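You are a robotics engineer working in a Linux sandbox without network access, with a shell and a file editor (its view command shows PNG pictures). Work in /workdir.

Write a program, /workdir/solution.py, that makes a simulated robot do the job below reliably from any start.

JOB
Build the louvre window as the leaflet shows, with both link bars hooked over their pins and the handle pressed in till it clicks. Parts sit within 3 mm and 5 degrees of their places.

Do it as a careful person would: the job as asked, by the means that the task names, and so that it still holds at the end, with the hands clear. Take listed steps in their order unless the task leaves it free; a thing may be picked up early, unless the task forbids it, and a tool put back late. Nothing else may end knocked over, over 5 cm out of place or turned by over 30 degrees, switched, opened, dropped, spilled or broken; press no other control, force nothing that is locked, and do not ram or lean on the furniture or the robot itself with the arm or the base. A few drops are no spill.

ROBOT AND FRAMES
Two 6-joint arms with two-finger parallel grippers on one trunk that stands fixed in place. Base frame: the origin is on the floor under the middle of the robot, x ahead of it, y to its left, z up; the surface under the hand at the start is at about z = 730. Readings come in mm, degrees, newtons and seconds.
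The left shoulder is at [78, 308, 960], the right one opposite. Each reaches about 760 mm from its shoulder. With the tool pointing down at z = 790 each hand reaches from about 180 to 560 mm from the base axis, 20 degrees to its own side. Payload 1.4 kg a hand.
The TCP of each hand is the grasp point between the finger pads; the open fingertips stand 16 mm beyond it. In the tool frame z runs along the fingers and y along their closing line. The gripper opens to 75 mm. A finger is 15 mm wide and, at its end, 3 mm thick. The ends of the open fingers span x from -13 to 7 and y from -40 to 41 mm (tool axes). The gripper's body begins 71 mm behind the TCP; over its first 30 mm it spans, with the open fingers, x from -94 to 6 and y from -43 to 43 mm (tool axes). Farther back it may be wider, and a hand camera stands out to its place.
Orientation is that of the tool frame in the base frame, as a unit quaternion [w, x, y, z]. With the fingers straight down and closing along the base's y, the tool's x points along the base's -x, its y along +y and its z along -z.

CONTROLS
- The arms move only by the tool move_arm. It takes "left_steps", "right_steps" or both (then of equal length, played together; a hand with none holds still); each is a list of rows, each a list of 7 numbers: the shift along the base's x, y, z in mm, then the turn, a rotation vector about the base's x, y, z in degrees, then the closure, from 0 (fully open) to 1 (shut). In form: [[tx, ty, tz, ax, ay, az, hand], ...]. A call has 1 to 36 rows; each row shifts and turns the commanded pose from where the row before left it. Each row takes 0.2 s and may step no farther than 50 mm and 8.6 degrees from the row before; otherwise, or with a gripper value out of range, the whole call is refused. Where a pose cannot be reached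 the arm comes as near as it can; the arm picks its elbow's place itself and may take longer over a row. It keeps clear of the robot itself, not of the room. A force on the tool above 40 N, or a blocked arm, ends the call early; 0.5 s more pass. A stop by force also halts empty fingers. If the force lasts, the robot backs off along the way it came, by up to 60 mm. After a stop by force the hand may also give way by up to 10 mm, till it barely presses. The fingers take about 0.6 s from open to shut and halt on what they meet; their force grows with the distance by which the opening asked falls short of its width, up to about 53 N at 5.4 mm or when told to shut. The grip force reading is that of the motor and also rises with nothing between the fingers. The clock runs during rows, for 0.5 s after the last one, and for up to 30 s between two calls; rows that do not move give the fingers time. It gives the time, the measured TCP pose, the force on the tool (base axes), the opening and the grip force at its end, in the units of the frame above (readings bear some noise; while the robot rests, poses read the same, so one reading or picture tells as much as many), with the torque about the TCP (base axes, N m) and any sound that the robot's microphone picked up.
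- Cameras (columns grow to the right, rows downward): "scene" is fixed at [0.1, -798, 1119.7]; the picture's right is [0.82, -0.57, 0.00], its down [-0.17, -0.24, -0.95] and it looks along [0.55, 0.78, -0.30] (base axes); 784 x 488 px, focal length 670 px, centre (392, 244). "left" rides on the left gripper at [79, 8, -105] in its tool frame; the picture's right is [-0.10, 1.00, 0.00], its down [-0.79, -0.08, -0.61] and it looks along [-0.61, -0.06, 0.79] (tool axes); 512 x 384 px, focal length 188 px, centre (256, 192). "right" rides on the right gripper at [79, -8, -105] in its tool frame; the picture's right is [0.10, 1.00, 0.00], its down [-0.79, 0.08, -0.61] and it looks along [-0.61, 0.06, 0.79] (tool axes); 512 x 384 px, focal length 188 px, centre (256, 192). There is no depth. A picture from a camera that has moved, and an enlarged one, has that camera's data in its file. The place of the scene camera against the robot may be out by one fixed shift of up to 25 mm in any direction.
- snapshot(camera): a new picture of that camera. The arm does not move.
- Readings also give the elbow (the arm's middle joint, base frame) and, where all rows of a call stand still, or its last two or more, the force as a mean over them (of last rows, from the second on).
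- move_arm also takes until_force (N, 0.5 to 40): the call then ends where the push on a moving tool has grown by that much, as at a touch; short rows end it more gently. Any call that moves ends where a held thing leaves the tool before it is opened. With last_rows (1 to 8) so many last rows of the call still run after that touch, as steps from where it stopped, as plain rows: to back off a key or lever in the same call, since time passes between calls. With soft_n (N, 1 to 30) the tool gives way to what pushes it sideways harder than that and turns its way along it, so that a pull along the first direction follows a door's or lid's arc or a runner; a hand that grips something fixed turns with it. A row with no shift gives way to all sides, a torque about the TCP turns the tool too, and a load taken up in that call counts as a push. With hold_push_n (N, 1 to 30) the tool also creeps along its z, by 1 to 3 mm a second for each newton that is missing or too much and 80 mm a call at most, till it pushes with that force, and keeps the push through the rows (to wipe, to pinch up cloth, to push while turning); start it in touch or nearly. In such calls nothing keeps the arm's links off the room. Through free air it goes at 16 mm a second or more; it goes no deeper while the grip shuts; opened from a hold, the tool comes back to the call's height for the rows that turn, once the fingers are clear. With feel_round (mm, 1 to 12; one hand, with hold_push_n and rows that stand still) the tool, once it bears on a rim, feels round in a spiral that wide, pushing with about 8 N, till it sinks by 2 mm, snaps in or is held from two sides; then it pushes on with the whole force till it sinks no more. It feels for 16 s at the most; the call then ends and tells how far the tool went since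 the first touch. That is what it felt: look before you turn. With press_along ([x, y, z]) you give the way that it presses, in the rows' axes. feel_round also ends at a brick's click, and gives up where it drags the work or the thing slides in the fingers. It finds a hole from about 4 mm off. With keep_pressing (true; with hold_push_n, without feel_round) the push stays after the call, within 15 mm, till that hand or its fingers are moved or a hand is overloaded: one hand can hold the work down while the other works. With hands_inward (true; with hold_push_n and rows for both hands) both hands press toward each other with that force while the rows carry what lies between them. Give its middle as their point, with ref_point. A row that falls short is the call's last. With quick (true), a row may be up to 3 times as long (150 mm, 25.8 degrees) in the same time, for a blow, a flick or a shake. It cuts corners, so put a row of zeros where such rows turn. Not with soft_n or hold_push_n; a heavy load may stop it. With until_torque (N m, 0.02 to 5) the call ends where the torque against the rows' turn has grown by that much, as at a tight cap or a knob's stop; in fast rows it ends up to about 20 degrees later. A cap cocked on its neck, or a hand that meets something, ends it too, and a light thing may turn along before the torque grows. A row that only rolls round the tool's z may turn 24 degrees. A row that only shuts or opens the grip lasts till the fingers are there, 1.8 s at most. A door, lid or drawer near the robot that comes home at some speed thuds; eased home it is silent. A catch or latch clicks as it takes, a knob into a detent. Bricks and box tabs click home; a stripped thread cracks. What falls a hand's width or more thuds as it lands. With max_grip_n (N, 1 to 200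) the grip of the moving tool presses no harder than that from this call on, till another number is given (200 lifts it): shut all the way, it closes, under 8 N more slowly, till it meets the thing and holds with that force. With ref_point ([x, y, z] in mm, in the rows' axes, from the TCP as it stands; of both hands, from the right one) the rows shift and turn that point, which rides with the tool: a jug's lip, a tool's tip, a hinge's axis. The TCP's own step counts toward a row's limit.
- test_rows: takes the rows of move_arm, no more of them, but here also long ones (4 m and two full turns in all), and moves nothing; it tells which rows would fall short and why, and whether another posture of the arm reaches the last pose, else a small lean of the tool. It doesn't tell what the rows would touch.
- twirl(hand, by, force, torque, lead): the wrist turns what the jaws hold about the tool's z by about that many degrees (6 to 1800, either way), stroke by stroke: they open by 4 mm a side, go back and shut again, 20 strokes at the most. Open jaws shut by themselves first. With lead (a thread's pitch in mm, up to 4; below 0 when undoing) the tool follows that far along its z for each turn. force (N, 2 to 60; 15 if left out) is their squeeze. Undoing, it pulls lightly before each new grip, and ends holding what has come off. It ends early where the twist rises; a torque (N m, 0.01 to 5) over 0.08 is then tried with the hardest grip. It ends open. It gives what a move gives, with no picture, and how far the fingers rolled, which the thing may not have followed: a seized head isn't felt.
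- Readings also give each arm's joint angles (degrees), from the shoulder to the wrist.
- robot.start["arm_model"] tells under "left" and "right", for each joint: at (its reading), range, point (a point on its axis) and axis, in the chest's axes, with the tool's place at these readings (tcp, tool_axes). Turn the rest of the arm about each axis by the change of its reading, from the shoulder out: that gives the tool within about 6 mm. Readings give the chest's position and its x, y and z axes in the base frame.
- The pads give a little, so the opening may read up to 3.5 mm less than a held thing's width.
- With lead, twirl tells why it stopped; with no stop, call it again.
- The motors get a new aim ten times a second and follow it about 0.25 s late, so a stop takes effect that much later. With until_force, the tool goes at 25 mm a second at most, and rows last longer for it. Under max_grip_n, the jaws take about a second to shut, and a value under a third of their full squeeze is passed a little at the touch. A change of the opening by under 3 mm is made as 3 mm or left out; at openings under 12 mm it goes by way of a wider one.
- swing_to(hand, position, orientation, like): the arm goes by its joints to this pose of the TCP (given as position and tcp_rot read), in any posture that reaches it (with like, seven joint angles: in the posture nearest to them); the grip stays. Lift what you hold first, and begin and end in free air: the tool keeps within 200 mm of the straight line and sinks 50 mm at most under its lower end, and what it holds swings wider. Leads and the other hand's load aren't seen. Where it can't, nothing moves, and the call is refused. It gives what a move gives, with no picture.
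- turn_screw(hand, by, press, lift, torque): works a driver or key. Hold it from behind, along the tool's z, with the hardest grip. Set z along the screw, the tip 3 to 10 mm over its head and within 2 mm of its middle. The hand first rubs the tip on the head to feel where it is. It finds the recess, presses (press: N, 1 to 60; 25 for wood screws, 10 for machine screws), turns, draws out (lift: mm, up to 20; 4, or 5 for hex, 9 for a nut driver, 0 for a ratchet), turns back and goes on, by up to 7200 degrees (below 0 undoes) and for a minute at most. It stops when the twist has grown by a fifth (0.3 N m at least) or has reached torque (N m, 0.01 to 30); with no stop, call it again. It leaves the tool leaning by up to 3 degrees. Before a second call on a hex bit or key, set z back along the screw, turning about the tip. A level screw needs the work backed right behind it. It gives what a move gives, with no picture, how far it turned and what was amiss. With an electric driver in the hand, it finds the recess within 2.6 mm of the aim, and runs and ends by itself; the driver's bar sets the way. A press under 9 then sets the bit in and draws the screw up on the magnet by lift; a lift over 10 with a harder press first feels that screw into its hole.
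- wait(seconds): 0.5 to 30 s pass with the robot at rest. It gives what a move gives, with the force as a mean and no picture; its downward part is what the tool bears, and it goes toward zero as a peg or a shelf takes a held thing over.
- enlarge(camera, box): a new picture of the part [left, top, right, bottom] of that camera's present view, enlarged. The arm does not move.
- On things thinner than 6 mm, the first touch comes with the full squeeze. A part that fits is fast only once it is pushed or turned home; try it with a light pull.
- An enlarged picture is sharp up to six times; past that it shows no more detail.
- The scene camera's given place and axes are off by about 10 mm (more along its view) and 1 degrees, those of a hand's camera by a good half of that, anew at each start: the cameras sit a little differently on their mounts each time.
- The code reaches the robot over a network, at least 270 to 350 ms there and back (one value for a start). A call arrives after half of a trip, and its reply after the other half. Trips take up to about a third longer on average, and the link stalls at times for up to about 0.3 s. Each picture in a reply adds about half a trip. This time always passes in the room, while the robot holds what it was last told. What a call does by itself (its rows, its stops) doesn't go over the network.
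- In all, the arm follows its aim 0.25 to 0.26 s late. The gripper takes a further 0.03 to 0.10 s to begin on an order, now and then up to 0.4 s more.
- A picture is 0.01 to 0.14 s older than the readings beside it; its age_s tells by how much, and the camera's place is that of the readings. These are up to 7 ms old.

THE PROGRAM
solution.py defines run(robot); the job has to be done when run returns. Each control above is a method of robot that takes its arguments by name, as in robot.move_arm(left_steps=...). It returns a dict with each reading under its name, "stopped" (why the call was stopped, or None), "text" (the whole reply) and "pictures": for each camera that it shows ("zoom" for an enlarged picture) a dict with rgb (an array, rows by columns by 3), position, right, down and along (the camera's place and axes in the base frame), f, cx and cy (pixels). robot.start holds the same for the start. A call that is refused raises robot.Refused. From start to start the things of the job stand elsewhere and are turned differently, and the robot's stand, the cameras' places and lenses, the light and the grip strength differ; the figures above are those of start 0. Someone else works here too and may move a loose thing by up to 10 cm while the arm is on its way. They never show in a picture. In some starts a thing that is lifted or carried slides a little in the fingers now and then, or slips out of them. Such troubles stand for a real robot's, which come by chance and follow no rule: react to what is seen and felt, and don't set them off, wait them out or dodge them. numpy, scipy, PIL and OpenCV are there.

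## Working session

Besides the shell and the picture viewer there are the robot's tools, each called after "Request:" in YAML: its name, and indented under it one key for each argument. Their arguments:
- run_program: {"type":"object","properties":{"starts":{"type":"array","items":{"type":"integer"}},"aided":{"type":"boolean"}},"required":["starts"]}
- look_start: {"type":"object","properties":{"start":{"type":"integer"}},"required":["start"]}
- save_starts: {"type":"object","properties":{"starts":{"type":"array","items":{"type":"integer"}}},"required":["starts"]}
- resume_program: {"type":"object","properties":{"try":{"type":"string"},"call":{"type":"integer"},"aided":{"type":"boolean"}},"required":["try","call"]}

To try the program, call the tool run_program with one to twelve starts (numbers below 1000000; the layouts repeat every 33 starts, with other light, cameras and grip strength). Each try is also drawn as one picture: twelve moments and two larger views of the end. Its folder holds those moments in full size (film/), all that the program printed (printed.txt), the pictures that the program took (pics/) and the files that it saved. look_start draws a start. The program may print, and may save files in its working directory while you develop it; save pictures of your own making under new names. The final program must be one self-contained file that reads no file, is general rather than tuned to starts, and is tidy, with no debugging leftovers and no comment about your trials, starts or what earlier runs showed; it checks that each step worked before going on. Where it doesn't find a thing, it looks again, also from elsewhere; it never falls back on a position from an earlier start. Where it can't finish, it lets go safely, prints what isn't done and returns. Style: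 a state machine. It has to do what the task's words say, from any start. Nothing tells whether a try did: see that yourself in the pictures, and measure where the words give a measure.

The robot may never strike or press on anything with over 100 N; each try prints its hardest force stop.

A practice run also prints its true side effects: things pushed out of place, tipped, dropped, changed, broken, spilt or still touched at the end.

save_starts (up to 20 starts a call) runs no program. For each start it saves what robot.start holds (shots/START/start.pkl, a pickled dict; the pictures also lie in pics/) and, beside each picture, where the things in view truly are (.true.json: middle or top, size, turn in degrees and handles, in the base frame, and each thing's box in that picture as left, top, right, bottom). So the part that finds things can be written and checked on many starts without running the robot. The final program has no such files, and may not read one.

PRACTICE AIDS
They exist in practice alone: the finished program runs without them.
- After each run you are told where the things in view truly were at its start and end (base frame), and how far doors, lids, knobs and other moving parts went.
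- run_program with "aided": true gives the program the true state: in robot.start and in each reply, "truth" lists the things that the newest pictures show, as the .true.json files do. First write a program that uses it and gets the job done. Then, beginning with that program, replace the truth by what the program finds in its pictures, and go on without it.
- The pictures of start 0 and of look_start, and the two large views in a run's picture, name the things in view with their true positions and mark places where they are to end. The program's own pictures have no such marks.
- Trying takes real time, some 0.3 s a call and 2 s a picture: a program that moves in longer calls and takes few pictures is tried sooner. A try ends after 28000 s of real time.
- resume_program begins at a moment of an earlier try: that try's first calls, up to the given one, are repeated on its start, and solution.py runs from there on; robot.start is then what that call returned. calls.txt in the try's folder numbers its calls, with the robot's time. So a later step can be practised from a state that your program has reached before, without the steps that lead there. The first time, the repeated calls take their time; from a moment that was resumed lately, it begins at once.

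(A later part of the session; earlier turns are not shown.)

```bash
cd /workdir; cat src/e_motion.py
```

```text
# ---------------------------------------------------------------- calibration

class Calibration:
    """Finds the arms' errors from all sightings of the fingers and of landmarks that lie flat on the table."""

    DOUBT = np.r_[1, 0.4, 0.6, 2.5, 2, 2.8, 0.4, 0.6, 9, 2.5, 2.5, 0.45, 0.45, 3.5, 3.5, 6, 0.35, 0.35, 0.35]
    USUAL = np.array([20.0, 25, 100, 50, 90, 0])
    SCATTER = np.array([0.7, 0.7, 0.7, 0.12, 0.12, 0.12])
    FLAT = np.eye(6)[[0, 1, 5]]

    def __init__(self, arms):
        self.arms, self.landmarks = arms, []
        self.sightings = {arm: [] for arm in arms}

    def add(self, outline, on_hand=False):
        """Notes where a camera stood, in the axes of the thing that it saw."""
        view, thing = outline.view, outline.thing
        if not on_hand and thing not in self.landmarks:
            self.landmarks.append(thing)
        A, b = outline.equations()
        lever = about_origin(view.eye) @ np.kron(np.eye(2), thing.T[:3, :3])
        H, g = lever.T @ A @ lever, -lever.T @ b
        soften = np.linalg.inv(np.eye(6) + H * (self.SCATTER * (0.4 if on_hand else 1)) ** 2)
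        H = soften @ H + np.diag([1e-3] * 3 + [1e-2] * 3)
        seen = nudge(inv(thing.T) @ view.T, np.linalg.solve(H, soften @ g))
        landmark = -1 if on_hand else self.landmarks.index(thing)
        self.sightings[view.arm].append((view.motors, seen, np.linalg.cholesky((H + H.T) / 2).T, landmark))

    def misses(self, x):
        """Weighted misses for each row of x: both arms' errors, then a nudge for each landmark.

        Besides the sightings it counts that the fingertips usually lie within some mm of where they are read.
        """
        marks = nudge(np.array([thing.T for thing in self.landmarks]), x[:, 38:].reshape(len(x), -1, 3) @ self.FLAT)
        out = []
        for k, arm in enumerate(self.arms):
            errors = x[:, None, 19 * k:19 * k + 19]
            usual = arm.fk(self.USUAL + arm.deflection(self.USUAL, errors), arm.base(errors))
            out.append(gap(usual, arm.fk(self.USUAL, arm.drawn_base)) * [0.3, 0.17, 0.3, 0, 0, 0])
            if self.sightings[arm]:
                motors, seen, weights, landmark = map(np.array, zip(*self.sightings[arm]))
                cameras = np.where(landmark[:, None, None] < 0, arm.mount(errors),
                                   inv(marks)[:, landmark] @ arm.camera(motors, errors))
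                out.append(np.einsum("nij,xnj->xni", weights, gap(cameras, seen)))
        return np.concatenate(out, 1)

    def solve(self):
        prior = np.diag(1 / np.r_[self.DOUBT, self.DOUBT, [200, 200, 50] * len(self.landmarks)] ** 2)
        for _ in range(3):
            x = np.concatenate([arm.errors for arm in self.arms] + [np.zeros(3 * len(self.landmarks))])
            misses = self.misses(x + 0.001 * np.eye(len(x) + 1, len(x), -1))
            trust = (1 + np.sum(misses[0] ** 2, 1, keepdims=True) / 25) ** -0.5
            J, r = ((misses[1:] - misses[0]) * trust).reshape(len(x), -1).T / 0.001, (misses[0] * trust).ravel()
            x -= np.linalg.solve(J.T @ J + prior, J.T @ r + prior @ x)
            for k, arm in enumerate(self.arms):
                arm.errors = x[19 * k:19 * k + 19]
            for thing, step in zip(self.landmarks, x[38:].reshape(-1, 3)):
                thing.T = nudge(thing.T, step @ self.FLAT)
        self.cov, self.chi = np.linalg.inv(J.T @ J + prior), np.sum(misses[0] ** 2, 1)  #DEV


# ---------------------------------------------------------------- moving and looking

ROW_MM, ROW_DEGREES = 38.0, 7.0
CEILING = 1300.0
LEAST_STEP = np.array([0.08, 0.1, 0.1, 0.15, 0.2, 0.2])
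REST = np.array([-20.0, 5, 108, 67, 90, 0])
JOINT_COST = np.array([1.3, 1.3, 1.1, 1.0, 1.0, 0.9])
PLATFORM = Shape([block((-150, 169), (-425, 425), (0, 131)), block((-150, 30), (-60, 60), (0, 600))], 400)


def between(balls, others):
    """The least distance from each set of balls to the other balls."""
    flat = balls.reshape(-1, 4)
    low, high = (others[:, :3] - others[:, 3:]).min(0), (others[:, :3] + others[:, 3:]).max(0)
    near = np.maximum(low - flat[:, :3], flat[:, :3] - high).max(1) < flat[:, 3] + 60
    room = np.full(len(flat), 60.0)
    if near.any():
        room[near] = (cdist(flat[near, :3], others[:, :3]) - others[:, 3]).min(1) - flat[near, 3]
    return room.reshape(balls.shape[:-1]).min(-1)


def fill(path, step):
    """The joint path with points put in, so that no joint moves by more than step between two."""
    legs = [np.linspace(a, b, int(np.abs(b - a).max() / step) + 2)[1:] for a, b in zip(path[:-1], path[1:])]
    return np.vstack([path[0], *legs])


class Body:
    """The robot as a whole: takes pictures, and moves the arms clear of the things that it knows of."""

    def __init__(self, robot):
        self.robot = robot
        self.left, self.right = self.arms = [Arm(side, robot.start) for side in ("left", "right")]
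        self.things = []
        self.random = np.random.default_rng(0)
        self.clicks = 0

    def other(self, arm):
        return self.right if arm is self.left else self.left

    # -- room

    def balls(self, arm, q=None, opening=None, load=True):
        """The arm as balls, with the part that it holds."""
        q = arm.q if q is None else q
        balls = arm.balls(q, arm.opening if opening is None else opening)
        if load and arm.held:
            balls = np.concatenate([balls, carry(arm.fk(q) @ arm.grip, arm.held.shape.balls)], -2)
        return balls

    def apart(self, balls, skip=(), most=30.0):
        """The least distance from each set of balls to the things on the table, up to a bound."""
        return np.min([thing.clearance(balls, most) for thing in self.things if thing not in skip], 0)

    def clearance(self, balls, skip=(), most=30.0):
        """The same, with the table and the cloths that hang above it."""
        room = np.minimum(balls[..., 2] - balls[..., 3] - TABLE, CEILING - balls[..., 2] - balls[..., 3]).min(-1)
        return np.minimum(room, self.apart(balls, skip, most))

    def room(self, arm, q, others, opening=None):
        """Clearance of the arm at these joint angles; the other arm counts as 12 mm thicker than it is."""
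        balls = self.balls(arm, q, opening)
        return np.min([self.clearance(balls), between(balls, others) - 12, arm.own_room(q, balls)], 0)

    def route(self, arm, goal, others, opening=None, margin=14.0):
        """A short, free joint path to the goal, or None: a road map whose edges are checked when needed."""
        ends = np.array([arm.q, goal])
        ends_room = self.room(arm, ends, others, opening)
        if ends_room[1] < 0:
            dbg.log("goal blocked", arm.side, ends_room, self.clearance(self.balls(arm, goal, opening)))  #DEV
            return None

        def is_free(a, b):
            q = fill([a, b], 2.0)
            tools = arm.fk(np.vstack([q, ends]))[:, :3, 3]
            needed = np.minimum((ends_room - 2 + 0.25 * cdist(tools[:-2], tools[-2:])).min(1), margin)
            return all((self.room(arm, q[k::3], others, opening) >= needed[k::3]).all() for k in range(min(3, len(q))))

        if is_free(*ends):
            return ends
        tools = arm.fk(ends)
        lifts = [shift(0, 0, h) @ tools for h in (40, 90, 150)] + [tools @ shift(0, 0, -h) for h in (50, 110)]
        mix = self.random.uniform(-0.1, 1.1, (500, 6))
        strays = ends[0] + mix * (ends[1] - ends[0]) + self.random.normal(0, 14, (500, 6))
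        nodes = np.vstack([REST, arm.ik(np.vstack(lifts)), strays])
        nodes = nodes[arm.room(nodes) > 2][:260]
        nodes = np.vstack([ends, nodes[self.room(arm, nodes, others, opening) > margin][:90]])
        cost, checked = cdist(nodes * JOINT_COST, nodes * JOINT_COST) + 10, set()
        for _ in range(250):
            lengths, before = dijkstra(cost, indices=0, return_predecessors=True)
            if np.isinf(lengths[1]):
                break
            chain = [1]
            while chain[0]:
                chain.insert(0, before[chain[0]])
            for edge in zip(chain[:-1], chain[1:]):
                if edge not in checked and not is_free(*nodes[list(edge)]):
                    cost[edge] = cost[edge[::-1]] = np.inf
                    break
                checked.add(edge)
            else:
                return nodes[chain]
        dbg.log("no route", arm.side, ends_room, len(nodes), ends)  #DEV
        return None

    # -- moving

    @staticmethod
    def pace(arm, path, speed):
        """The joint path cut into rows of at most speed mm, eased in and out."""
        q = fill(path, 1.0)
        tools = arm.fk(q)
        steps = gap(tools[1:], tools[:-1])
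        spin = np.maximum(norm(steps[:, 3:]), np.abs(np.diff(q, axis=0)).max(1))
        way = np.r_[0, np.cumsum(np.maximum(norm(steps[:, :3]) / speed, spin / min(ROW_DEGREES, speed / 2)) + 1e-9)]
        count = int(np.ceil(way[-1] + 0.9))
        strides = np.r_[0.55, np.ones(count - 2), 0.55] if count > 2 else np.ones(count)
        marks = np.cumsum(strides) / strides.sum() * way[-1]
        return np.stack([np.interp(marks, way, column) for column in q.T], -1)

    def call(self, method, **arguments):
        reply = getattr(self.robot, method)(**arguments)
        if "left_position" in reply:
            for arm in self.arms:
                arm.read(reply)
        dbg.called(method, reply)  #DEV
        self.clicks += "click" in reply["text"]
        return reply

    def send(self, aims, rest=0):
        """Plays the arms' motor aims, a row for each; tells whether all rows were run."""
        rows = {}
        for arm, series in aims.items():
            tools, rows[arm] = arm.fk(np.vstack([arm.aim, series]), arm.drawn_base), []
            for step in gap(tools[1:], tools[:-1]):
                parts = int(max(norm(step[:3]) / 49.5, norm(step[3:]) / 8.5)) + 1
                rows[arm] += [[*map(float, step / parts), arm.closure]] * parts
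            arm.aim = series[-1]
        count = max(map(len, rows.values())) + rest
        for arm in rows:
            rows[arm] += [[0.0] * 6 + [arm.closure]] * (count - len(rows[arm]))
        for k in range(0, count, 36):
            reply = self.call("move_arm", **{arm.side + "_steps": rows[arm][k:k + 36] for arm in rows})
            if reply["stopped"] or "out of reach" in reply["text"]:
                dbg.log("CUT", reply["stopped"], [l for l in reply["text"].splitlines() if "out of reach" in l])  #DEV
                for arm in rows:
                    arm.aim = arm.motors.copy()
                return False
        return True

    def follow(self, plans, rest=0, trust=0.35):
        """Moves the arms through rows of true joint angles; each aim leads its joint by that joint's friction.

        In free air, a joint that slid to its end tells where its aim really is; trust is the share taken over.
        """
        aims, ends = {}, {}
        for arm, rows in plans.items():
            motors, aim, slid, aims[arm] = arm.motors, arm.aim, np.zeros(6), []
            for q in rows:
                step = q - arm.deflection(q) - motors
                onward = step * slid > 0
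                moves = onward | (np.abs(step) > LEAST_STEP)
                slid = np.where(moves, slid * onward + step, slid)
                motors = motors + step * moves
                aim = np.where(moves, motors + arm.friction(q) * np.sign(step), aim)
                aims[arm].append(aim)
            ends[arm] = motors, np.abs(slid) > 0.25
        done = self.send({arm: np.array(series) for arm, series in aims.items()}, rest)
        dbg.moved(self, plans, done)  #DEV
        if any(arm.held and arm.opening < SHUT for arm in self.arms):
            raise Setback("the part has slipped out")
        if not done:
            raise Setback("an arm was stopped on its way")
        for arm, (motors, telling) in ends.items():
            arm.aim = arm.aim + trust * np.clip(arm.motors - motors, -1.5, 1.5) * telling

    def ways(self, goals):
        """Rows that take the arms to their goals, in an order in which they can go one after the other; or None."""
        for order in itertools.permutations(goals):
            plans, at = {}, {}
            for arm in order:
                other, opening = self.other(arm), arm.opening if arm.held else FULL_OPENING * (1 - arm.closure)
                path = self.route(arm, goals[arm], self.balls(other, at.get(other)), opening)
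                if path is None:
                    break
                plans[arm], at[arm] = self.pace(arm, path, ROW_MM), goals[arm]
            else:
                return plans
        return None

    def travel(self, goals):
        """Takes one or both arms to joint goals through free air; where they bar each other, by way of their rests."""
        aside = {arm: REST for arm in self.arms}
        for _ in range(4):
            plans = self.ways(goals) or self.ways(aside)
            if plans is None:
                break
            for some in [plans] if self.keep_apart(plans) else [{arm: plans[arm]} for arm in plans]:
                self.follow(some)
            if all(np.abs(arm.q - q).max() < 4 for arm, q in goals.items()):
                return
        raise Setback("there is no free way for the arms")

    def keep_apart(self, plans):
        if len(plans) < 2:
            return True
        count = max(map(len, plans.values()))
        one, two = (self.balls(arm, rows[np.minimum(np.arange(count), len(rows) - 1)]) for arm, rows in plans.items())
        return min(between(a, b) for a, b in zip(one, two)) > 30

    def line(self, arm, *poses):
        """Joint angles along straight lines through tool poses."""
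        lines = []
        for start, goal in zip(poses, poses[1:]):
            step = gap(goal, start)
            count = int(max(norm(step[:3]) / 6, norm(step[3:]) / 3)) + 2
            lines.append(arm.ik(nudge(start, np.linspace(0, 1, count)[:, None] * step), margin=-1.5))
        if np.isnan(np.vstack(lines)).any():
            raise Setback(f"the {arm.side} hand can't go straight to where it should")
        return np.vstack(lines)

    def glide(self, arm, *goals, speed=15.0, trust=0.35):
        """Moves the tool along straight lines through the poses."""
        self.follow({arm: self.pace(arm, self.line(arm, arm.tool, *goals), speed)}, trust=trust)

    def settle(self, arm, goal, way, within, points=np.zeros((1, 3))):
        """Comes to a pose in free air along a way, with all joints sliding to the last.

        It tries again while points that ride with the tool miss their places.
        """
        q, before = self.line(arm, goal, shift(*(-8 * way)) @ goal)[[0, -1]]
        run_up = np.copysign(np.maximum(np.abs(before - q), 0.5), before - q + 0.05)
        for _ in range(4):
            rows = self.pace(arm, self.line(arm, arm.tool, arm.fk(q + run_up)), 15)
            self.follow({arm: np.vstack([rows, q + np.outer([0.65, 0.35, 0.12, 0], run_up)])}, trust=0.65)
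            miss = put(arm.tool, points) - put(goal, points)
            if norm(miss - 0.65 * np.outer(miss @ way, way)).max() < within:
                return

    def bear_down(self, arm, goal, force, point):
        """Moves to a pose while pushing down with a force at a point, and eases off again."""
        q = self.pace(arm, self.line(arm, arm.tool, goal), 10)
        leads = arm.yielding(q, -force * UP, put(arm.fk(q) @ inv(arm.tool), point))
        rising = np.linspace(arm.q, q[0] + leads[0], 3 + int(force / 5))[1:]
        self.follow({arm: np.vstack([rising, q + leads])}, rest=1, trust=0)
        self.send({arm: np.linspace(arm.aim, arm.motors, 3 + int(force / 10))[1:]})

    def set_fingers(self, arm, opening):
        arm.closure = float(np.clip(1 - opening / FULL_OPENING, 0, 1))
        self.send({arm: arm.aim[None]})

    # -- looking

    def look(self, arm, points=None, margin=12.0):
        """A picture from a hand's camera: its whole view, or the part that holds the points, with a margin (mm)."""
        if points is None:
            picture = self.call("snapshot", camera=arm.side)["pictures"][arm.side]
        else:
            whole = arm.lens
            size, local = np.array(whole["rgb"].shape[1::-1]), put(inv(arm.camera(arm.motors)), points)
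            depth = np.maximum(local[:, 2:], 30)
            pixels, rim = local[:, :2] / depth * whole["f"] + [whole["cx"], whole["cy"]], margin * whole["f"] / depth
            low, high = np.clip([(pixels - rim).min(0), (pixels + rim).max(0)], 0, size)
            span = size * np.clip(((high - low) / size).max(), 1 / 6, 1)
            corner = np.clip((low + high - span) / 2, 0, size - span)
            box = [int(edge) for edge in np.r_[corner, corner + span].round()]
            picture = self.call("enlarge", camera=arm.side, box=box)["pictures"]["zoom"]
        view = View(picture, arm, np.vstack([self.balls(each, load=False) for each in self.arms]))
        dbg.seen(view)  #DEV
        return view

    def vantage(self, arm, points, distances, cost, others, skip=()):
        """Joint angles from which the arm's camera has a free sight of the points, or None.

        cost(directions, q) rates the directions from the points to the camera; a degree of travel counts 1.
        """
        count, target = 16000, points.mean(0)
        rise = np.arcsin(self.random.uniform(0.45, 1, count))
        azimuth, roll = self.random.uniform(-np.pi, np.pi, (2, count))
        directions = np.c_[np.cos(rise) * np.cos(azimuth), np.cos(rise) * np.sin(azimuth), np.sin(rise)]
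        eyes = target + directions * self.random.uniform(*distances, (count, 1))
        rays = np.c_[self.random.uniform(-0.55, 0.55, count), self.random.uniform(-0.55, -0.25, count), np.ones(count)]
        cameras = heading(-directions, np.c_[np.cos(roll), np.sin(roll), 0 * roll], eyes) @ inv(heading(rays, [1, 0, 0]))
        q = arm.ik(cameras @ inv(arm.mount()), margin=5)
        directions, eyes, cameras, q = (each[np.isfinite(q[:, 0])] for each in (directions, eyes, cameras, q))
        local = put(inv(cameras), points)
        u, v = np.abs(local[..., 0] / local[..., 2]), local[..., 1] / local[..., 2]
        lost = np.maximum(np.maximum(u - 1.25, -0.95 - v), v + 0.1 - 0.3 * np.maximum(u - 0.35, 0))
        costs = norm((q - arm.q) * JOINT_COST) + cost(directions, q) + 1500 * np.clip(lost, 0, 0.3).mean(1)
        for batch in np.array_split(np.argsort(costs)[:600], 15):
            for k in batch[self.room(arm, q[batch], others) > 20] if len(batch) else ():
                sight = beads(target + 45 * directions[k], eyes[k], 4, 8)
                if self.clearance(sight, skip) > 0 and between(sight, others) > 15:
                    return q[k]
        return None
```

```bash
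cd /workdir; cat src/f_scene.py
```

```text
# ---------------------------------------------------------------- finding things

WORKPLACE = np.array([400.0, 50.0, TABLE + 30])
UNKNOWN = Shape([block((150, 900), (-900, 900), (0, 125)), block((500, 900), (-900, 900), (0, 190)),
                 block((570, 900), (-900, 900), (0, 270))], 900)
LOW_THINGS = Shape([block((150, 900), (-900, 900), (0, 110))], 900)
OUTSKIRTS = Shape([block((150, 900), (-900, -600), (0, 110)), block((150, 900), (580, 900), (0, 110)),
                   block((660, 900), (360, 900), (0, 270)), block((840, 900), (-900, 900), (0, 400))], 900)
FLAT_DOUBT = np.array([15, 15, 0.01, 0.01, 0.01, 8])
SURE = 0.62


def levelled(T):
    """The nearest pose that stands flat on the table."""
    return heading(UP, T[:3, 0], [*T[:2, 3], TABLE])


class Scene(Body):
    """Finds the frame and the parts, and keeps track of them."""

    def __init__(self, robot):
        super().__init__(robot)
        self.forget()

    def forget(self):
        """Starts with nothing known of the table, and keeps the arms above all that may be on it."""
        self.frame, self.tray, self.unknown = None, None, Thing(UNKNOWN, shift(0, 0, TABLE))
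        self.things = [Thing(PLATFORM, shift(0, 0, TABLE)), self.unknown, Thing(OUTSKIRTS, shift(0, 0, TABLE))]
        self.calibration, self.wide_views = Calibration(self.arms), []

    def loose(self, shape):
        return [thing for thing in self.things if thing.shape is shape and thing.seat is None]

    def seated(self):
        return [thing for thing in self.things if thing.seat is not None]

    def move_frame(self, T):
        self.frame.T = T
        for part in self.seated():
            part.T = T @ part.seat

    def solids(self):
        """The things that pictures show as modelled, held ones included."""
        things = self.things + [arm.held for arm in self.arms if arm.held]
        return [thing for thing in things if thing.shape not in (UNKNOWN, LOW_THINGS, OUTSKIRTS, *RACKS.values())]

    def visit(self, wishes):
        """Takes arms to where they see points: {arm: (points, distances, cost of the directions and joint angles)}."""
        goals = {arm: REST for arm in self.arms if arm not in wishes}
        for arm, wish in wishes.items():
            other = self.other(arm)
            q = np.array([0.0, 0, 90, 80, 90, 0]) if other in wishes and other not in goals else goals.get(other)
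            goals[arm] = self.vantage(arm, *wish, self.balls(other, q), skip=[self.unknown])
            if goals[arm] is None:
                raise Setback(f"the {arm.side} hand finds no place to look from")
        self.travel(goals)

    def tour(self, points, distances, count):
        """Takes arms, one stop after the other, to see their points from directions far apart: {arm: points}."""
        earlier = {arm: [] for arm in points}

        def cost(arm):
            return lambda directions, q: 200 * (1 - directions[:, 2]) - 320 * np.minimum(
                cdist(directions, [-UP, *earlier[arm]]).min(1), 0.75)

        for _ in range(count):
            self.visit({arm: (points[arm], distances, cost(arm)) for arm in points})
            for arm in points:
                earlier[arm].append(unit(arm.camera(arm.motors)[:3, 3] - points[arm].mean(0)))
            yield

    # -- the frame

    def match_frame(self, view, seeds):
        """The frame as one picture shows it, allowing for a camera that is some degrees off; sets the view's pose."""
        light = view.unblocked(np.log(cv2.GaussianBlur(view.image[..., 2], (0, 0), 1.2) + 12))

        def score(poses):
            bright, dark = np.split(view.probe(light, poses, FRAME_MARKS), 2, axis=1)
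            contrast = np.clip(np.nan_to_num(bright - dark), -0.2, 0.35 * FRAME_WEIGHTS ** 0.7) @ FRAME_WEIGHTS ** 0.7
            tilt = np.degrees(norm(poses[:, :2, 2]))
            sunk = put(inv(poses), view.eye)[:, 2] - (view.eye[2] - TABLE)
            return contrast - (tilt / 5) ** 2 - (sunk / 20) ** 2

        poses, scores = seeds, score(seeds)
        for count, reach in ((150, 14), (30, 7)):
            poses = distinct(poses, scores, count, reach)
            poses, scores = hunt(score, [view], FRAME, poses, reach, [40, 40, 30, 8, 8, 8], self.random, keep=20)
        trials = []
        for T in distinct(poses, scores, 3, 15):
            rate = Outline(view, Thing(FRAME, T)).rater(1.3)
            poses, scores = hunt(lambda poses: 10 * score(poses) + rate(poses), [view], FRAME, np.array([T] * 12),
                                 6, [20, 20, 20, 4, 4, 4], self.random, width=20, keep=4)
            trials.append((scores[0], poses[0]))
        T = max(trials, key=lambda trial: trial[0])[1]
        level = levelled(T)
        view.T = level @ inv(T) @ view.T
        adjust([view], [Thing(FRAME, level)], [Belief(view, [15, 15, 15, 3, 3, 3])], (2, 2, 2, 1.5))
        dbg.log("match", [int(t[0]) for t in trials])  #DEV
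        return level

    def find_frame(self, view):
        """Looks for the frame anywhere in front of the robot; the brass bush tells which way round it lies.

        Returns its pose, either way round, or None.
        """
        view.T = view.arm.camera(view.motors)
        x, y, yaw = grid(np.arange(-180, 181, 12), np.arange(-240, 241, 12), np.arange(0, 180, 5))
        frame = Thing(FRAME, self.match_frame(view, shift(WORKPLACE[0] + x, WORKPLACE[1] + y, TABLE) @ turn("z", yaw)))
        share, length = support(adjust([view], [frame], [], (2,)))
        spots = [put(frame.T @ turn("z", yaw), rod("z", BUSH, [(FRAME_TOP + 5, 5)], 8)) for yaw in (0, 180)]
        colours = [sample(view.image, view.pixels(spot)).mean(0) + 5 for spot in spots]
        brass = [np.log(green / blue) for _, green, blue in colours]
        dbg.log("frame", share, length, brass, frame.T[:3, 3])  #DEV
        if share < 0.62 or length < 1100:
            return None
        if abs(brass[0] - brass[1]) > 0.3 and view.shows(spots[np.argmax(brass)]).all():
            self.frame = Thing(FRAME, frame.T @ turn("z", 180 * np.argmax(brass)))
            self.frame.merit = 1.0
            self.things.append(self.frame)
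        return frame.T

    def sight(self, view, landmark, rough=False):
        """Sets a view's pose by a landmark and calibrates with it; tells whether the landmark was seen well."""
        view.T = start = view.arm.camera(view.motors)
        if rough:
            slips = self.random.normal(size=(6000, 6)) * [15, 15, 12, 4, 4, 4]
            view.T = landmark.T @ inv(self.match_frame(view, nudge(landmark.T, slips, view.eye))) @ view.T
        outlines = register(view, [landmark], (2 if rough else 4) * CAMERA_DOUBT, self.random, self.solids())
        share, length = support(outlines)
        dbg.log("sight", view.arm.side, view.n, "%.2f %d" % (share, length), gap(view.T, start))  #DEV
        if share < 0.66 or length < 4.5 * landmark.shape.radius:
            view.T = start
            return False
        self.calibration.add(outlines[0])
        self.calibration.solve()
        return True

    def sight_fingers(self, arm):
        """Finds how the camera sits on the hand from a picture of the open fingers."""
        tips = Thing(fingertips(arm.opening), np.eye(4))
        view = self.look(arm, put(arm.tool, np.vstack(tips.shape.solids)))
        view.T, view.blocked[:] = arm.mount(), 9999
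        rate = Outline(view, tips).rater(1.5)
        poses, _ = hunt(rate, [view], tips.shape, np.array([tips.T] * 10), 2.5, [3, 3, 4, 0.4, 0.4, 0.4], self.random)
        view.T = inv(poses[0]) @ view.T
        outlines = adjust([view], [tips], [Belief(view, [2, 2, 2, 0.3, 0.3, 0.3])], (1, 1, 0.7, 0.7))
        dbg.log("fingers", arm.side, support(outlines), gap(view.T, arm.mount()))  #DEV
        if support(outlines)[0] > 0.7:
            self.calibration.add(outlines[0], on_hand=True)
            self.calibration.solve()

    def locate_frame(self):
        """Finds the frame, and calibrates both arms by seeing it in many postures."""
        def wish(arm, points, distances, x, y):
            earlier = np.array([arm.q] + [sighting[0] for sighting in self.calibration.sightings[arm]])
            return points, distances, lambda directions, q: (220 * norm(directions - unit([x, -y * arm.sign, 0.85]))
                                                             - 2 * np.minimum(cdist(q, earlier).min(1), 85) * bool(self.frame))

        points = WORKPLACE + block((-170, 170), (-200, 200), [0])
        for lean in [(-0.1, 0.45), (0.1, 0.7), (-0.4, 0.45), (0, 0.2)] * 3:
            distances = (300, 400) if self.frame else (380, 460)
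            self.visit({arm: wish(arm, points, distances, *lean) for arm in (self.right, self.left)})
            views = [self.look(arm) for arm in (self.right, self.left)]
            self.wide_views += views
            for view in views:
                T = self.frame.T if self.frame else self.find_frame(view)
                if T is not None:
                    points = put(T, block((-140, 140), (-140, 140), [FRAME_TOP]))
            if self.frame:
                for view in views:
                    self.sight(view, self.frame, rough=True) or self.sight(view, self.frame, rough=True)
                if min(map(len, self.calibration.sightings.values())) >= 4:
                    return
        raise Setback("the frame can't be seen well enough")

    # -- the parts

    def refresh(self, views):
        for view in views:
            view.T = view.arm.camera(view.motors)
        return views

    def find_standing(self, views, shape, xs, ys, yaws, limit, least, widths, height=0.0, doubt=FLAT_DOUBT):
        """Things that stand upright, at about a known height, anywhere in a part of the table."""
        x, y, yaw = grid(xs, ys, yaws)
        seeds = shift(x, y, TABLE + height) @ turn("z", yaw)
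        merit = tint(views, shape.colour, seeds, shape.spots)
        seeds = seeds[np.argsort(-merit)[:8000]]
        for thing in self.solids():
            seeds = seeds[thing.distance(put(seeds, shape.spots[::3])).min(1, initial=9) > 0]

        def prior(poses):
            return -((poses[:, 2, 3] - TABLE - height) / 25) ** 2 - 3 * (1 - poses[:, 2, 2])

        found = search(views, shape, seeds, doubt, widths, limit, least, self.random, prior)
        dbg.log("standing", shape.colour, [(gap(t.T, shift(0, 0, 0)), round(float(t.score), 2)) for t in found])  #DEV
        self.things += found
        return found

    def find_strays(self, views, shape, low, high, limit):
        """Parts that lie any way up in a part of the table; they replace those that were known there."""
        old = [part for part in self.loose(shape) if (low < part.centre[:2]).all() and (part.centre[:2] < high).all()]
        self.things = [thing for thing in self.things if thing not in old]
        known = [thing for thing in self.solids() if thing.shape.colour in (shape.colour, "pale") or thing.shape is PLATFORM]
        rest = [view.without(known) for view in views]
        if shape.colour == "dark":
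            seeds, widths = tumbled(rest, shape, low, high, self.solids(), self.random), (3, 1.5)
        else:
            seeds, widths = strewn(shape, low, high, self.random), (5, 2.5, 1.2)
        found = search(rest, shape, seeds, [10, 10, 8, 20, 20, 20], widths, limit + 1, 0.45, self.random,
                       lambda poses: resting(shape, poses), by_colour=shape is not BAR)
        beliefs = [Belief(view, CAMERA_DOUBT) for view in views] + [Belief(part, [3, 3, 3, 8, 8, 8]) for part in found]
        outlines = adjust(views, found, beliefs, (2, 2, 1.5, 1.5), self.solids())
        for part in found:
            part.merit = support(outlines, part)[0] * min(1, support(outlines, part)[1] / (6 * shape.radius))
            for earlier in old:
                if norm(earlier.centre - part.centre) < 25 and part.merit > 0.4:
                    part.merit, part.failures = max(part.merit, min(earlier.merit + 0.12, SURE)), earlier.failures
            dbg.log("stray", part.centre, "%.2f %.2f %d" % (part.score, *support(outlines, part)), part.T[2, :3])  #DEV
        self.things += sorted((part for part in found if part.merit > 0.4), key=lambda part: -part.merit)[:limit]
        dbg.fit("strays", outlines, None, None)  #DEV

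    def find_racked(self, views, shape, limit):
        """Slats or bars that stand on edge in their rack."""
        self.things = [thing for thing in self.things if thing not in self.loose(shape)]
        side = 1 if shape is SLAT else -1
        found = self.find_standing(views, shape, np.arange(260, 640, 12), side * np.arange(0, 580, 4), np.arange(-21, 22, 3),
                                   limit, 0.3, (4, 3, 1.5), 6.0, [15, 15, 2, 4, 1, 5])
        for thing in found:
            thing.merit = 1.0
        self.things += [Thing(RACKS[shape], levelled(part.T)) for part in found]

    def find_handle(self, views):
        """The handle, where it stands in the tray's boss."""
        stand = self.tray.T @ shift(*BOSS, 6)
        seeds = nudge(stand, self.random.normal(size=(300, 6)) * [1, 1, 1, 4, 4, 0])
        for handle in search(views, HANDLE, seeds, [2, 2, 1, 4, 4, 0.1], (2.5, 1.2), 1, 0.3, self.random,
                             lambda poses: -np.sum((gap(poses, stand) / [10, 10, 10, 30, 30, 99]) ** 2, -1)):
            dbg.log("handle", gap(handle.T, stand), handle.score)  #DEV
            handle.merit = 1.0
            self.things.append(handle)

    def survey(self):
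        """Looks over the table on both sides of the frame and notes all that is on it."""
        near, far = block((170, 480), (-540, -40), [TABLE + 15]), block((440, 780), (-520, -60), [TABLE + 15])
        rack = block((260, 620), (110, 470), [TABLE + 70])
        views = {arm: [] for arm in self.arms}
        for _ in self.tour({self.right: near, self.left: rack}, (340, 420), 3):
            for arm, points in ((self.right, near), (self.left, rack)):
                self.wide_views.append(self.look(arm))
                self.sight(self.wide_views[-1], self.frame)
                views[arm].append(self.look(arm, points))
            views[self.right].append(self.look(self.right, far))
        self.things.remove(self.unknown)
        self.find_standing(self.refresh(self.wide_views), LEAFLET, np.arange(460, 860, 25), np.arange(-900, 400, 25),
                           np.arange(-16, 17, 8), 2, 0.33, (14, 6), doubt=FLAT_DOUBT * [2, 2, 1, 1, 1, 1])
        self.things.append(self.unknown)
        self.unknown.shape = LOW_THINGS
        for _ in self.tour({self.right: far}, (290, 380), 2):
            views[self.right].append(self.look(self.right, far))
        self.things.remove(self.unknown)
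        self.find_racked(self.refresh(views[self.left]), SLAT, 3)
        views = self.refresh(views[self.right])
        for self.tray in self.find_standing(views, TRAY, np.arange(260, 640, 14), np.arange(-450, 0, 14),
                                            np.arange(0, 360, 10), 1, 0.3, (5, 2)):
            for view in views:
                self.sight(view, self.tray)
            self.find_handle(self.refresh(views))
        self.find_racked(views, BAR, 2)
        self.find_strays(views, CLIP, np.array([180, -580]), np.array([800, 20]), 6)

    def inspect(self, shape, centre, reach, limit):
        """Looks from three sides for parts of a shape around a point on the table."""
        arm = self.left if centre[1] > 60 else self.right
        points = block((-reach, reach), (-reach, reach), [0]) + [*centre[:2], TABLE + 15]
        views = [self.look(arm, points) for _ in self.tour({arm: points}, (130 + reach, 210 + reach), 3)]
        self.find_strays(views, shape, centre[:2] - reach, centre[:2] + reach, limit)

    def relocate_frame(self):
        """Finds the frame again after it has been moved, with all that is seated in it."""
        points = put(self.frame.T, block((-200, 200), (-200, 200), [FRAME_TOP]))
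        x, y, yaw = grid(np.arange(-120, 121, 8), np.arange(-120, 121, 8), np.arange(-40, 41, 4))
        for arm in self.arms:
            for _ in self.tour({arm: points}, (380, 460), 2):
                view = self.look(arm)
                level = self.match_frame(view, self.frame.T @ shift(x, y, 0) @ turn("z", yaw))
                T = arm.camera(arm.motors) @ inv(view.T) @ level
                if support(adjust([view], [Thing(FRAME, level)], [], (2,)))[0] > 0.5:
                    self.move_frame(levelled(T))
                    self.frame.merit = 1.0
                    return
        raise Setback("the frame can't be found again")
```

```bash
cd /workdir; cat src/g_plans.py
```

```text
# ---------------------------------------------------------------- grasps and plans

FINGERTIP, BACK_OFF, HANDOVER_COST = 16.0, 48.0, 120.0
LIGHT_PRESS, FIRM_PRESS = 7.0, 35.0
CLOSING = {"x": turn("z", 90) @ turn("x", 180), "y": turn("x", 180), "z": turn("x", 90)}
Pinch = collections.namedtuple("Pinch", "centre axis width angles beyond cost")


class Kind:
    """A kind of part: its shape, the turns that leave it the same, and the ways to hold it.

    A pinch has the pads close on a point along an axis, from several angles, with the tips so far beyond the point.
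    The part comes out of its rack by lift. It is measured at rise above its seat, and its tips begin to go in at
    entry above it. Its twins are poses that look much like it.
    """

    def __init__(self, name, shape, symmetries, pinches, lift, rise, entry, tips, twins=()):
        self.name, self.shape, self.symmetries = name, shape, np.reshape(symmetries, (-1, 4, 4))
        self.lift, self.rise, self.entry, self.tips, self.twins = lift, rise, entry, np.array(tips, float), twins
        rows = [(S @ shift(*pinch.centre) @ CLOSING[pinch.axis] @ turn("y", angle) @ turn("z", flip)
                 @ shift(0, 0, pinch.beyond - FINGERTIP), pinch.width, pinch.cost)
                for pinch in pinches for S in self.symmetries for angle in pinch.angles for flip in (0, 180)]
        grasps, widths, costs = map(np.array, zip(*rows))
        keep = np.zeros(len(rows), bool)
        keep[np.unique(grasps.round(2).reshape(-1, 16) + 0.0, axis=0, return_index=True)[1]] = True
        keep &= Thing(shape, np.eye(4)).clearance(carry(grasps, hand_balls(widths + 2))) > 0
        self.grasps, self.widths, self.costs = grasps[keep], widths[keep], costs[keep]

    def pairs(self):
        """For each two grasps, the cost of having both on the part at once."""
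        return np.array([self.beside(grasp) for grasp in self.grasps])

    def beside(self, grasp):
        """For each grasp, the cost of taking it while another hand has this one."""
        room = hand_room(carry(inv(grasp) @ self.grasps, hand_balls(self.widths + 16)))
        facing = self.grasps[:, :3, 2] @ grasp[:3, 2]
        return np.where((room > 3) & (facing < 0.55), 8 * np.maximum(14 - room, 0) + 20 * np.maximum(facing, 0), np.inf)


@functools.cache
def hand_field():
    """Distances from a hand with any opening up to 50 mm, on a grid of 4 mm in the tool's axes."""
    balls = hand_balls(np.array([8, 30, 50])).reshape(-1, 4)
    points = block(*(np.arange(-a, b, 4) for a, b in ((140, 148), (100, 104), (240, 60))))
    return np.concatenate([(cdist(some, balls[:, :3]) - balls[:, 3]).min(1)
                           for some in np.array_split(points, 40)]).reshape(72, 51, 75)


def hand_room(balls):
    """The least distance from a hand to each set of balls, which are given in its tool's axes."""
    cells = np.clip(((balls[..., :3] + [140, 100, 240]) / 4).round().astype(int), 0, [71, 50, 74])
    outside = norm(balls[..., :3] + [140, 100, 240] - 4 * cells)
    return (np.hypot(hand_field()[cells[..., 0], cells[..., 1], cells[..., 2]].clip(0), outside) - balls[..., 3]).min(-1)


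AROUND, ABOVE = range(0, 360, 15), range(-60, 61, 12)
CLIPS = Kind("clip", CLIP, np.eye(4), [
    Pinch((0, 0, 38), "x", 32.5, AROUND, 7, 0), Pinch((0, 0, 27), "x", 32.5, AROUND, 7, 12),
    Pinch((-7, 0, 77), "y", 12, range(-108, 109, 12), 9, 0), Pinch((10, 0, 34), "y", 16, range(0, 360, 30), 7, 10),
    Pinch((-7, 0, 6), "y", 12, range(135, 286, 15), 7, 10)], lift=30, rise=58, entry=26, tips=[(12, 0, 14)],
    twins=[shift(x, 0, 45) @ turn(axis, 180) @ shift(-x, 0, -45) for axis, x in (("x", 0), ("y", -7), ("z", -7))])
SLATS = Kind("slat", SLAT, [turn("z", a) @ shift(0, 0, 50) @ turn("x", b) @ shift(0, 0, -50) for a in (0, 180) for b in (0, 180)], [
    Pinch((0, 0, 82), "y", 5, ABOVE, 14, 0), Pinch((35, 0, 82), "y", 5, ABOVE, 14, 25),
    Pinch((70, 0, 82), "y", 5, ABOVE, 14, 70), Pinch((86, 0, 50), "y", 5, (-120, -90, -60, 60, 90, 120), 14, 80)],
    lift=50, rise=108, entry=86, tips=[(-105, 0, 0), (105, 0, 0)])
BARS = Kind("link bar", BAR, turn("z", [0, 180]), [
    Pinch((44, 0, 16), "y", 4, ABOVE, 7, 0), Pinch((32, 0, 16), "y", 4, ABOVE, 7, 5), Pinch((56, 0, 16), "y", 4, ABOVE, 7, 12),
    Pinch((0, 0, 14), "y", 4, range(0, 360, 30), 7, 0), Pinch((0, 0, 12), "z", 24, range(-30, 211, 30), 2, 30)],
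    lift=25, rise=46, entry=19, tips=[(-SOCKET_PITCH, 0, 0), (SOCKET_PITCH, 0, 0)])
HANDLES = Kind("handle", HANDLE, turn("z", np.arange(0, 360, 20)), [
    Pinch((0, 0, 62), "y", 17, range(0, 121, 15), 9, 0), Pinch((0, 0, 20), "y", 8, (90, 120, 150, 180), 5, 20)],
    lift=28, rise=42, entry=BUSH_TOP - HANDLE_Z, tips=[(0, 0, 0)])

Step = collections.namedtuple("Step", "kind seat name")
STEPS = (
    [Step(CLIPS, shift(side * JAMB, y, 5) @ turn("z", 90 - 90 * side), f"a clip in the jamb {word} the bush")
     for side, word in ((-1, "without"), (1, "with")) for y in (SOCKET_PITCH, 0, -SOCKET_PITCH)]
    + [Step(SLATS, shift(0, y, 9), "a slat") for y in (SOCKET_PITCH, 0, -SOCKET_PITCH)]
    + [Step(BARS, shift(side * BAR_X, 0, PIN_Z + 8 - NOTCH_TOP) @ turn("z", 90), "a link bar") for side in (-1, 1)]
    + [Step(HANDLES, shift(*BUSH, HANDLE_Z), "the handle")])
Pick = collections.namedtuple("Pick", "cost arm part grasp width opening")
Drag = collections.namedtuple("Drag", "cost arm part tool way")


class Planner(Scene):
    """Chooses grasps, and the hands that a part goes through on the way to its seat."""

    def strain(self, arm, q):
        """The cost of postures near the joints' limits; the first axis runs over the poses of one movement."""
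        return np.nan_to_num(70 * np.exp(-arm.room(q).min(0) / 6), nan=np.inf)

    def placings(self, arm, step, grasps, widths):
        """The cost of seating the part with each grasp, in each of its equal poses."""
        seats = self.frame.T @ step.seat @ step.kind.symmetries
        tools, widths = seats @ grasps[:, None], np.repeat(widths[:, None], len(seats), 1)
        lean = np.degrees(np.arccos(np.clip(-tools[..., 2, 2], -1, 1)))
        lifts = shift(0, 0, np.array([0, 0.5, 1]) * step.kind.rise)[:, None, None]
        q = arm.ik(np.concatenate([lifts @ tools, [tools @ shift(0, 0, -35)]]), margin=0)
        costs = self.strain(arm, q) + lean ** 2 / 40 + np.where(lean > 66, np.inf, 0)
        if step.kind is CLIPS:
            costs += 15 * (grasps[:, 0, 0] < 0)[:, None]
        if step.kind is HANDLES:
            costs[costs > np.sort(costs, 1)[:, 1:2]] = np.inf
        open_ = np.isfinite(costs)
        q = q[:, open_]
        balls = arm.balls(q, widths[open_] + 10)
        force = FIRM_PRESS if step.kind is HANDLES else LIGHT_PRESS
        pressing = arm.room(q[0] + arm.yielding(q[0], -force * UP, arm.fk(q[0])[..., :3, 3]))
        room = np.min([self.clearance(balls, most=6).min(0), arm.own_room(q, balls).min(0), 3 * pressing], 0)
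        costs[open_] += np.where(room > 0.5, 6 * np.maximum(6 - room, 0), np.inf)
        return costs

    def prospects(self, step):
        """For each arm and grasp, the cost of getting the part seated from there, with up to two handovers."""
        kind = step.kind
        values = {arm: self.placings(arm, step, kind.grasps, kind.widths).min(1) + kind.costs for arm in self.arms}
        for _ in range(2):
            values = {arm: np.minimum(values[arm], HANDOVER_COST + kind.costs + (kind.pairs + values[self.other(arm)]).min(1))
                      for arm in self.arms}
        return values

    def pickings(self, arm, kind, part, values):
        """The best way for the arm to pick the part up, given what each grasp is worth afterwards; or None."""
        index, roll, lift = grid(np.flatnonzero(np.isfinite(values)), (-8, 0, 8), (0, 2, 4))
        index = index.astype(int)
        tools = shift(0, 0, lift) @ part.T @ kind.grasps[index] @ shift(0, 0, 9) @ turn("x", roll) @ shift(0, 0, -9)
        away = [tools @ shift(0, 0, -back) for back in (0, 14, BACK_OFF)]
        q = arm.ik(np.array([*away, shift(0, 0, kind.lift) @ tools]), margin=0)
        costs = values[index] + self.strain(arm, q) + 30 * (1 + tools[:, 2, 2]) + 1.2 * np.abs(roll) + 9 * lift
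        costs += self.random.uniform(0, 25 * part.failures, len(costs))
        best = np.flatnonzero(np.isfinite(costs) & (tools[:, 2, 2] < 0))
        best = best[np.argsort(costs[best])[:500]]
        index, tools, q, costs = index[best], tools[best], q[:, best], costs[best]
        widths, soft, picks = kind.widths[index], self.loose(CLIP), []
        for margin, cost in ((12, 0), (7, 12), (4, 35)) if len(best) else ():
            balls = arm.balls(q[[0, 0, 1, 2]], widths + 2 * margin * np.array([[0], [1], [1], [1]]))
            hard = self.clearance(balls, [part, *soft], 0).min(0)
            beside = self.clearance(balls[1] + [0, 0, 6, 0], [part, *soft], 5)
            others = np.min([np.full(len(best), 30)] + [thing.clearance(balls, 4).min(0) for thing in soft if thing is not part], 0)
            total = costs + cost + 8 * np.maximum(5 - beside, 0) + 14 * np.maximum(4 - others, 0)
            total[(hard < -1.2) | (others < -2.5) | (arm.own_room(q[[0, 0, 1, 2]], balls).min(0) < 0)] = np.inf
            k = total.argmin()
            if np.isfinite(total[k]):
                picks.append(Pick(total[k], arm, part, inv(part.T) @ tools[k], widths[k], widths[k] + 2 * margin))
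        return min(picks, key=lambda pick: pick.cost, default=None)

    def burden(self, part):
        """The cost of taking a part that others lie on, or that was hard to make out or to pick."""
        raised = np.array([part.balls + [0, 0, h, 0] for h in (0, 6, 14, 24)])
        rooms = [thing.clearance(raised) for thing in self.loose(CLIP) if thing is not part]
        covered = sum(room[1:].min() < min(room[0] - 1.5, -1) for room in rooms)
        return 150 * covered + 400 * max(SURE + 0.08 - part.merit, 0) + 60 * part.failures

    def choose(self, step, parts):
        """The best pick for a step among these parts; failing that the best drag, or None."""
        values = self.prospects(step)
        plans = [self.pickings(arm, step.kind, part, values[arm]) for part in parts for arm in self.arms]
        dbg.log("picks", [(p.arm.side, p.part.centre.round(), int(p.cost), int(self.burden(p.part))) for p in plans if p])  #DEV
        if not any(plans) and step.kind is not SLATS:
            plans = [self.plan_drag(arm, part) for part in parts for arm in self.arms]
            dbg.log("drags", [(p.arm.side, p.part.centre.round(), int(p.cost), p.way) for p in plans if p])  #DEV
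        return min(filter(None, plans), key=lambda plan: plan.cost + self.burden(plan.part), default=None)

    def comfort(self, arm, balls, skip):
        """The cost of leaving a part's balls at places where they are hemmed in or hard to reach."""
        x, y, _ = np.moveaxis(balls[..., :3].mean(-2), -1, 0)
        far = np.hypot(x - arm.base()[0, 3], y - arm.base()[1, 3]) - 480
        return 4 * (35 - self.apart(balls, skip, 35)) + np.maximum([far, 270 - x, (-400 - y) / 2], 0).sum(0)

    def plan_drag(self, arm, part, count=1500):
        """The best way to drag a part into the open, with the shut fingertips on top of it; or None."""
        length, angle = grid((45, 80, 120, 170), np.arange(0, 360, 10))
        ways, soft = put(turn("z", angle) @ shift(length, 0, 0), np.zeros(3)), [part, *self.loose(CLIP)]
        swept = carry(pose(p=np.multiply.outer(np.linspace(0.1, 1, 10), ways) + 1.5 * UP), part.balls)
        efforts = (self.comfort(arm, swept[-1], [part]) + 0.15 * length + 25 * np.maximum(-self.apart(swept, soft, 1), 0).max(0)
                   + self.random.uniform(0, 30 * part.failures, len(ways)))
        way = self.random.choice(np.argsort(efforts)[:30], count)
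        balls = part.balls[self.random.integers(len(part.balls), size=count)]
        tips = balls[:, :3] + balls[:, 3:] * UP
        fingers = np.c_[self.random.normal(0, 0.6, (count, 2)), -np.ones(count)]
        tools = heading(fingers, self.random.normal(size=(count, 3)), tips) @ shift(0, 0, -FINGERTIP)
        q = arm.ik(np.array([shift(0, 0, 35) @ tools, *(pose(p=k * ways[way] + 3 * UP) @ tools for k in np.linspace(0, 1, 5))]))
        costs = efforts[way] + self.strain(arm, q) + 80 * (1 + tools[:, 2, 2]) + norm(balls[:, :3] - part.centre)
        for k in np.argsort(costs)[:min(300, np.isfinite(costs).sum())]:
            hand = arm.balls(q[:, k], 0.0)
            if min(self.clearance(hand, soft).min() - 2, self.apart(hand[:2]).min(), arm.own_room(q[:, k], hand).min()) > 0:
                return Drag(costs[k], arm, part, tools[k], ways[way[k]])
        return None

    def plan_lay_down(self, arm, count=40000):
        """A tool pose at which the held part touches a free part of the table and lies as low as it can."""
        part = arm.held
        parts = pose(Rotation.random(count, self.random).as_matrix()) @ shift(*-part.shape.centre)
        balls = carry(parts, part.shape.balls[::len(part.shape.balls) // 40 + 1])
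        heights = -(balls[..., 2] - balls[..., 3]).min(1)
        x, y = self.random.uniform([230, -480], [620, 480], (count, 2)).T
        tools = shift(x, y, TABLE + heights) @ parts @ inv(arm.grip)
        q = arm.ik(shift(0, 0, [[0], [45]]) @ tools)
        costs = self.strain(arm, q) + 4 * heights
        best = np.argsort(costs)[:min(600, np.isfinite(costs).sum())]
        costs = costs[best] + self.comfort(arm, carry(tools[best] @ arm.grip, part.shape.balls), [])
        for k in best[np.argsort(costs)]:
            hand = self.balls(arm, q[:, k], arm.width + 16, load=False)
            if min(self.clearance(hand).min(), arm.own_room(q[:, k], hand).min()) > 2:
                return tools[k]
        raise Setback("there is no free place on the table")

    def meeting(self, giver, kind, grasp, width):
        """Joint angles at which the other hand can come in to this grasp on the giver's part, with their cost."""
        taker, count = self.other(giver), 30000
        axes = Rotation.random(count, self.random).as_matrix()
        places = self.random.uniform([250, -170, TABLE + 130], [480, 200, TABLE + 300], (count, 3))
        parts = pose(axes, places) @ shift(*-kind.shape.centre)
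        parts = parts[np.isfinite(giver.ik(parts @ inv(giver.grip), margin=6)[:, 0])]
        ways = shift(0, 0, [[0], [-BACK_OFF]])
        gives, takes = giver.ik(parts @ inv(giver.grip) @ ways, margin=6), taker.ik(parts @ grasp @ ways, margin=6)
        costs = (self.strain(giver, gives) + self.strain(taker, takes) + 0.2 * (parts[:, 2, 3] - TABLE)
                 + 0.2 * (norm(gives[0] - giver.q) + norm(takes[0] - Calibration.USUAL)))
        for k in np.argsort(costs)[:min(60, np.isfinite(costs).sum())]:
            one, two = self.balls(giver, gives[:, k]), taker.balls(takes[:, k], width + 24)
            links = sum(map(len, LINK_BALLS))
            apart = min(between(one[0, :links], two[0]), between(two[0, :links], one[0]))
            rooms = [self.clearance(one).min(), self.clearance(two).min(), apart - 10, between(one[0], two[1]) + 12,
                     giver.own_room(gives[:, k], one).min() + 20, taker.own_room(takes[:, k], two).min() + 20]
            if min(rooms) > 25:
                return costs[k], gives[0, k], takes[1, k]
        return None

    def plan_handover(self, giver, step):
        """The other hand's grasp, its width, and the joint angles of both arms as that hand comes in."""
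        kind, plans = step.kind, []
        costs = kind.beside(inv(giver.grip)) + self.prospects(step)[self.other(giver)]
        for tried, k in enumerate(np.argsort(costs)[:min(24, np.isfinite(costs).sum())]):
            if plans and tried >= 5:
                break
            meeting = self.meeting(giver, kind, kind.grasps[k], kind.widths[k])
            if meeting:
                plans.append((costs[k] + meeting[0], kind.grasps[k], kind.widths[k], *meeting[1:]))
        if not plans:
            raise Setback(f"the {kind.name} can't be passed to the other hand")
        return min(plans, key=lambda plan: plan[0])[1:]
```

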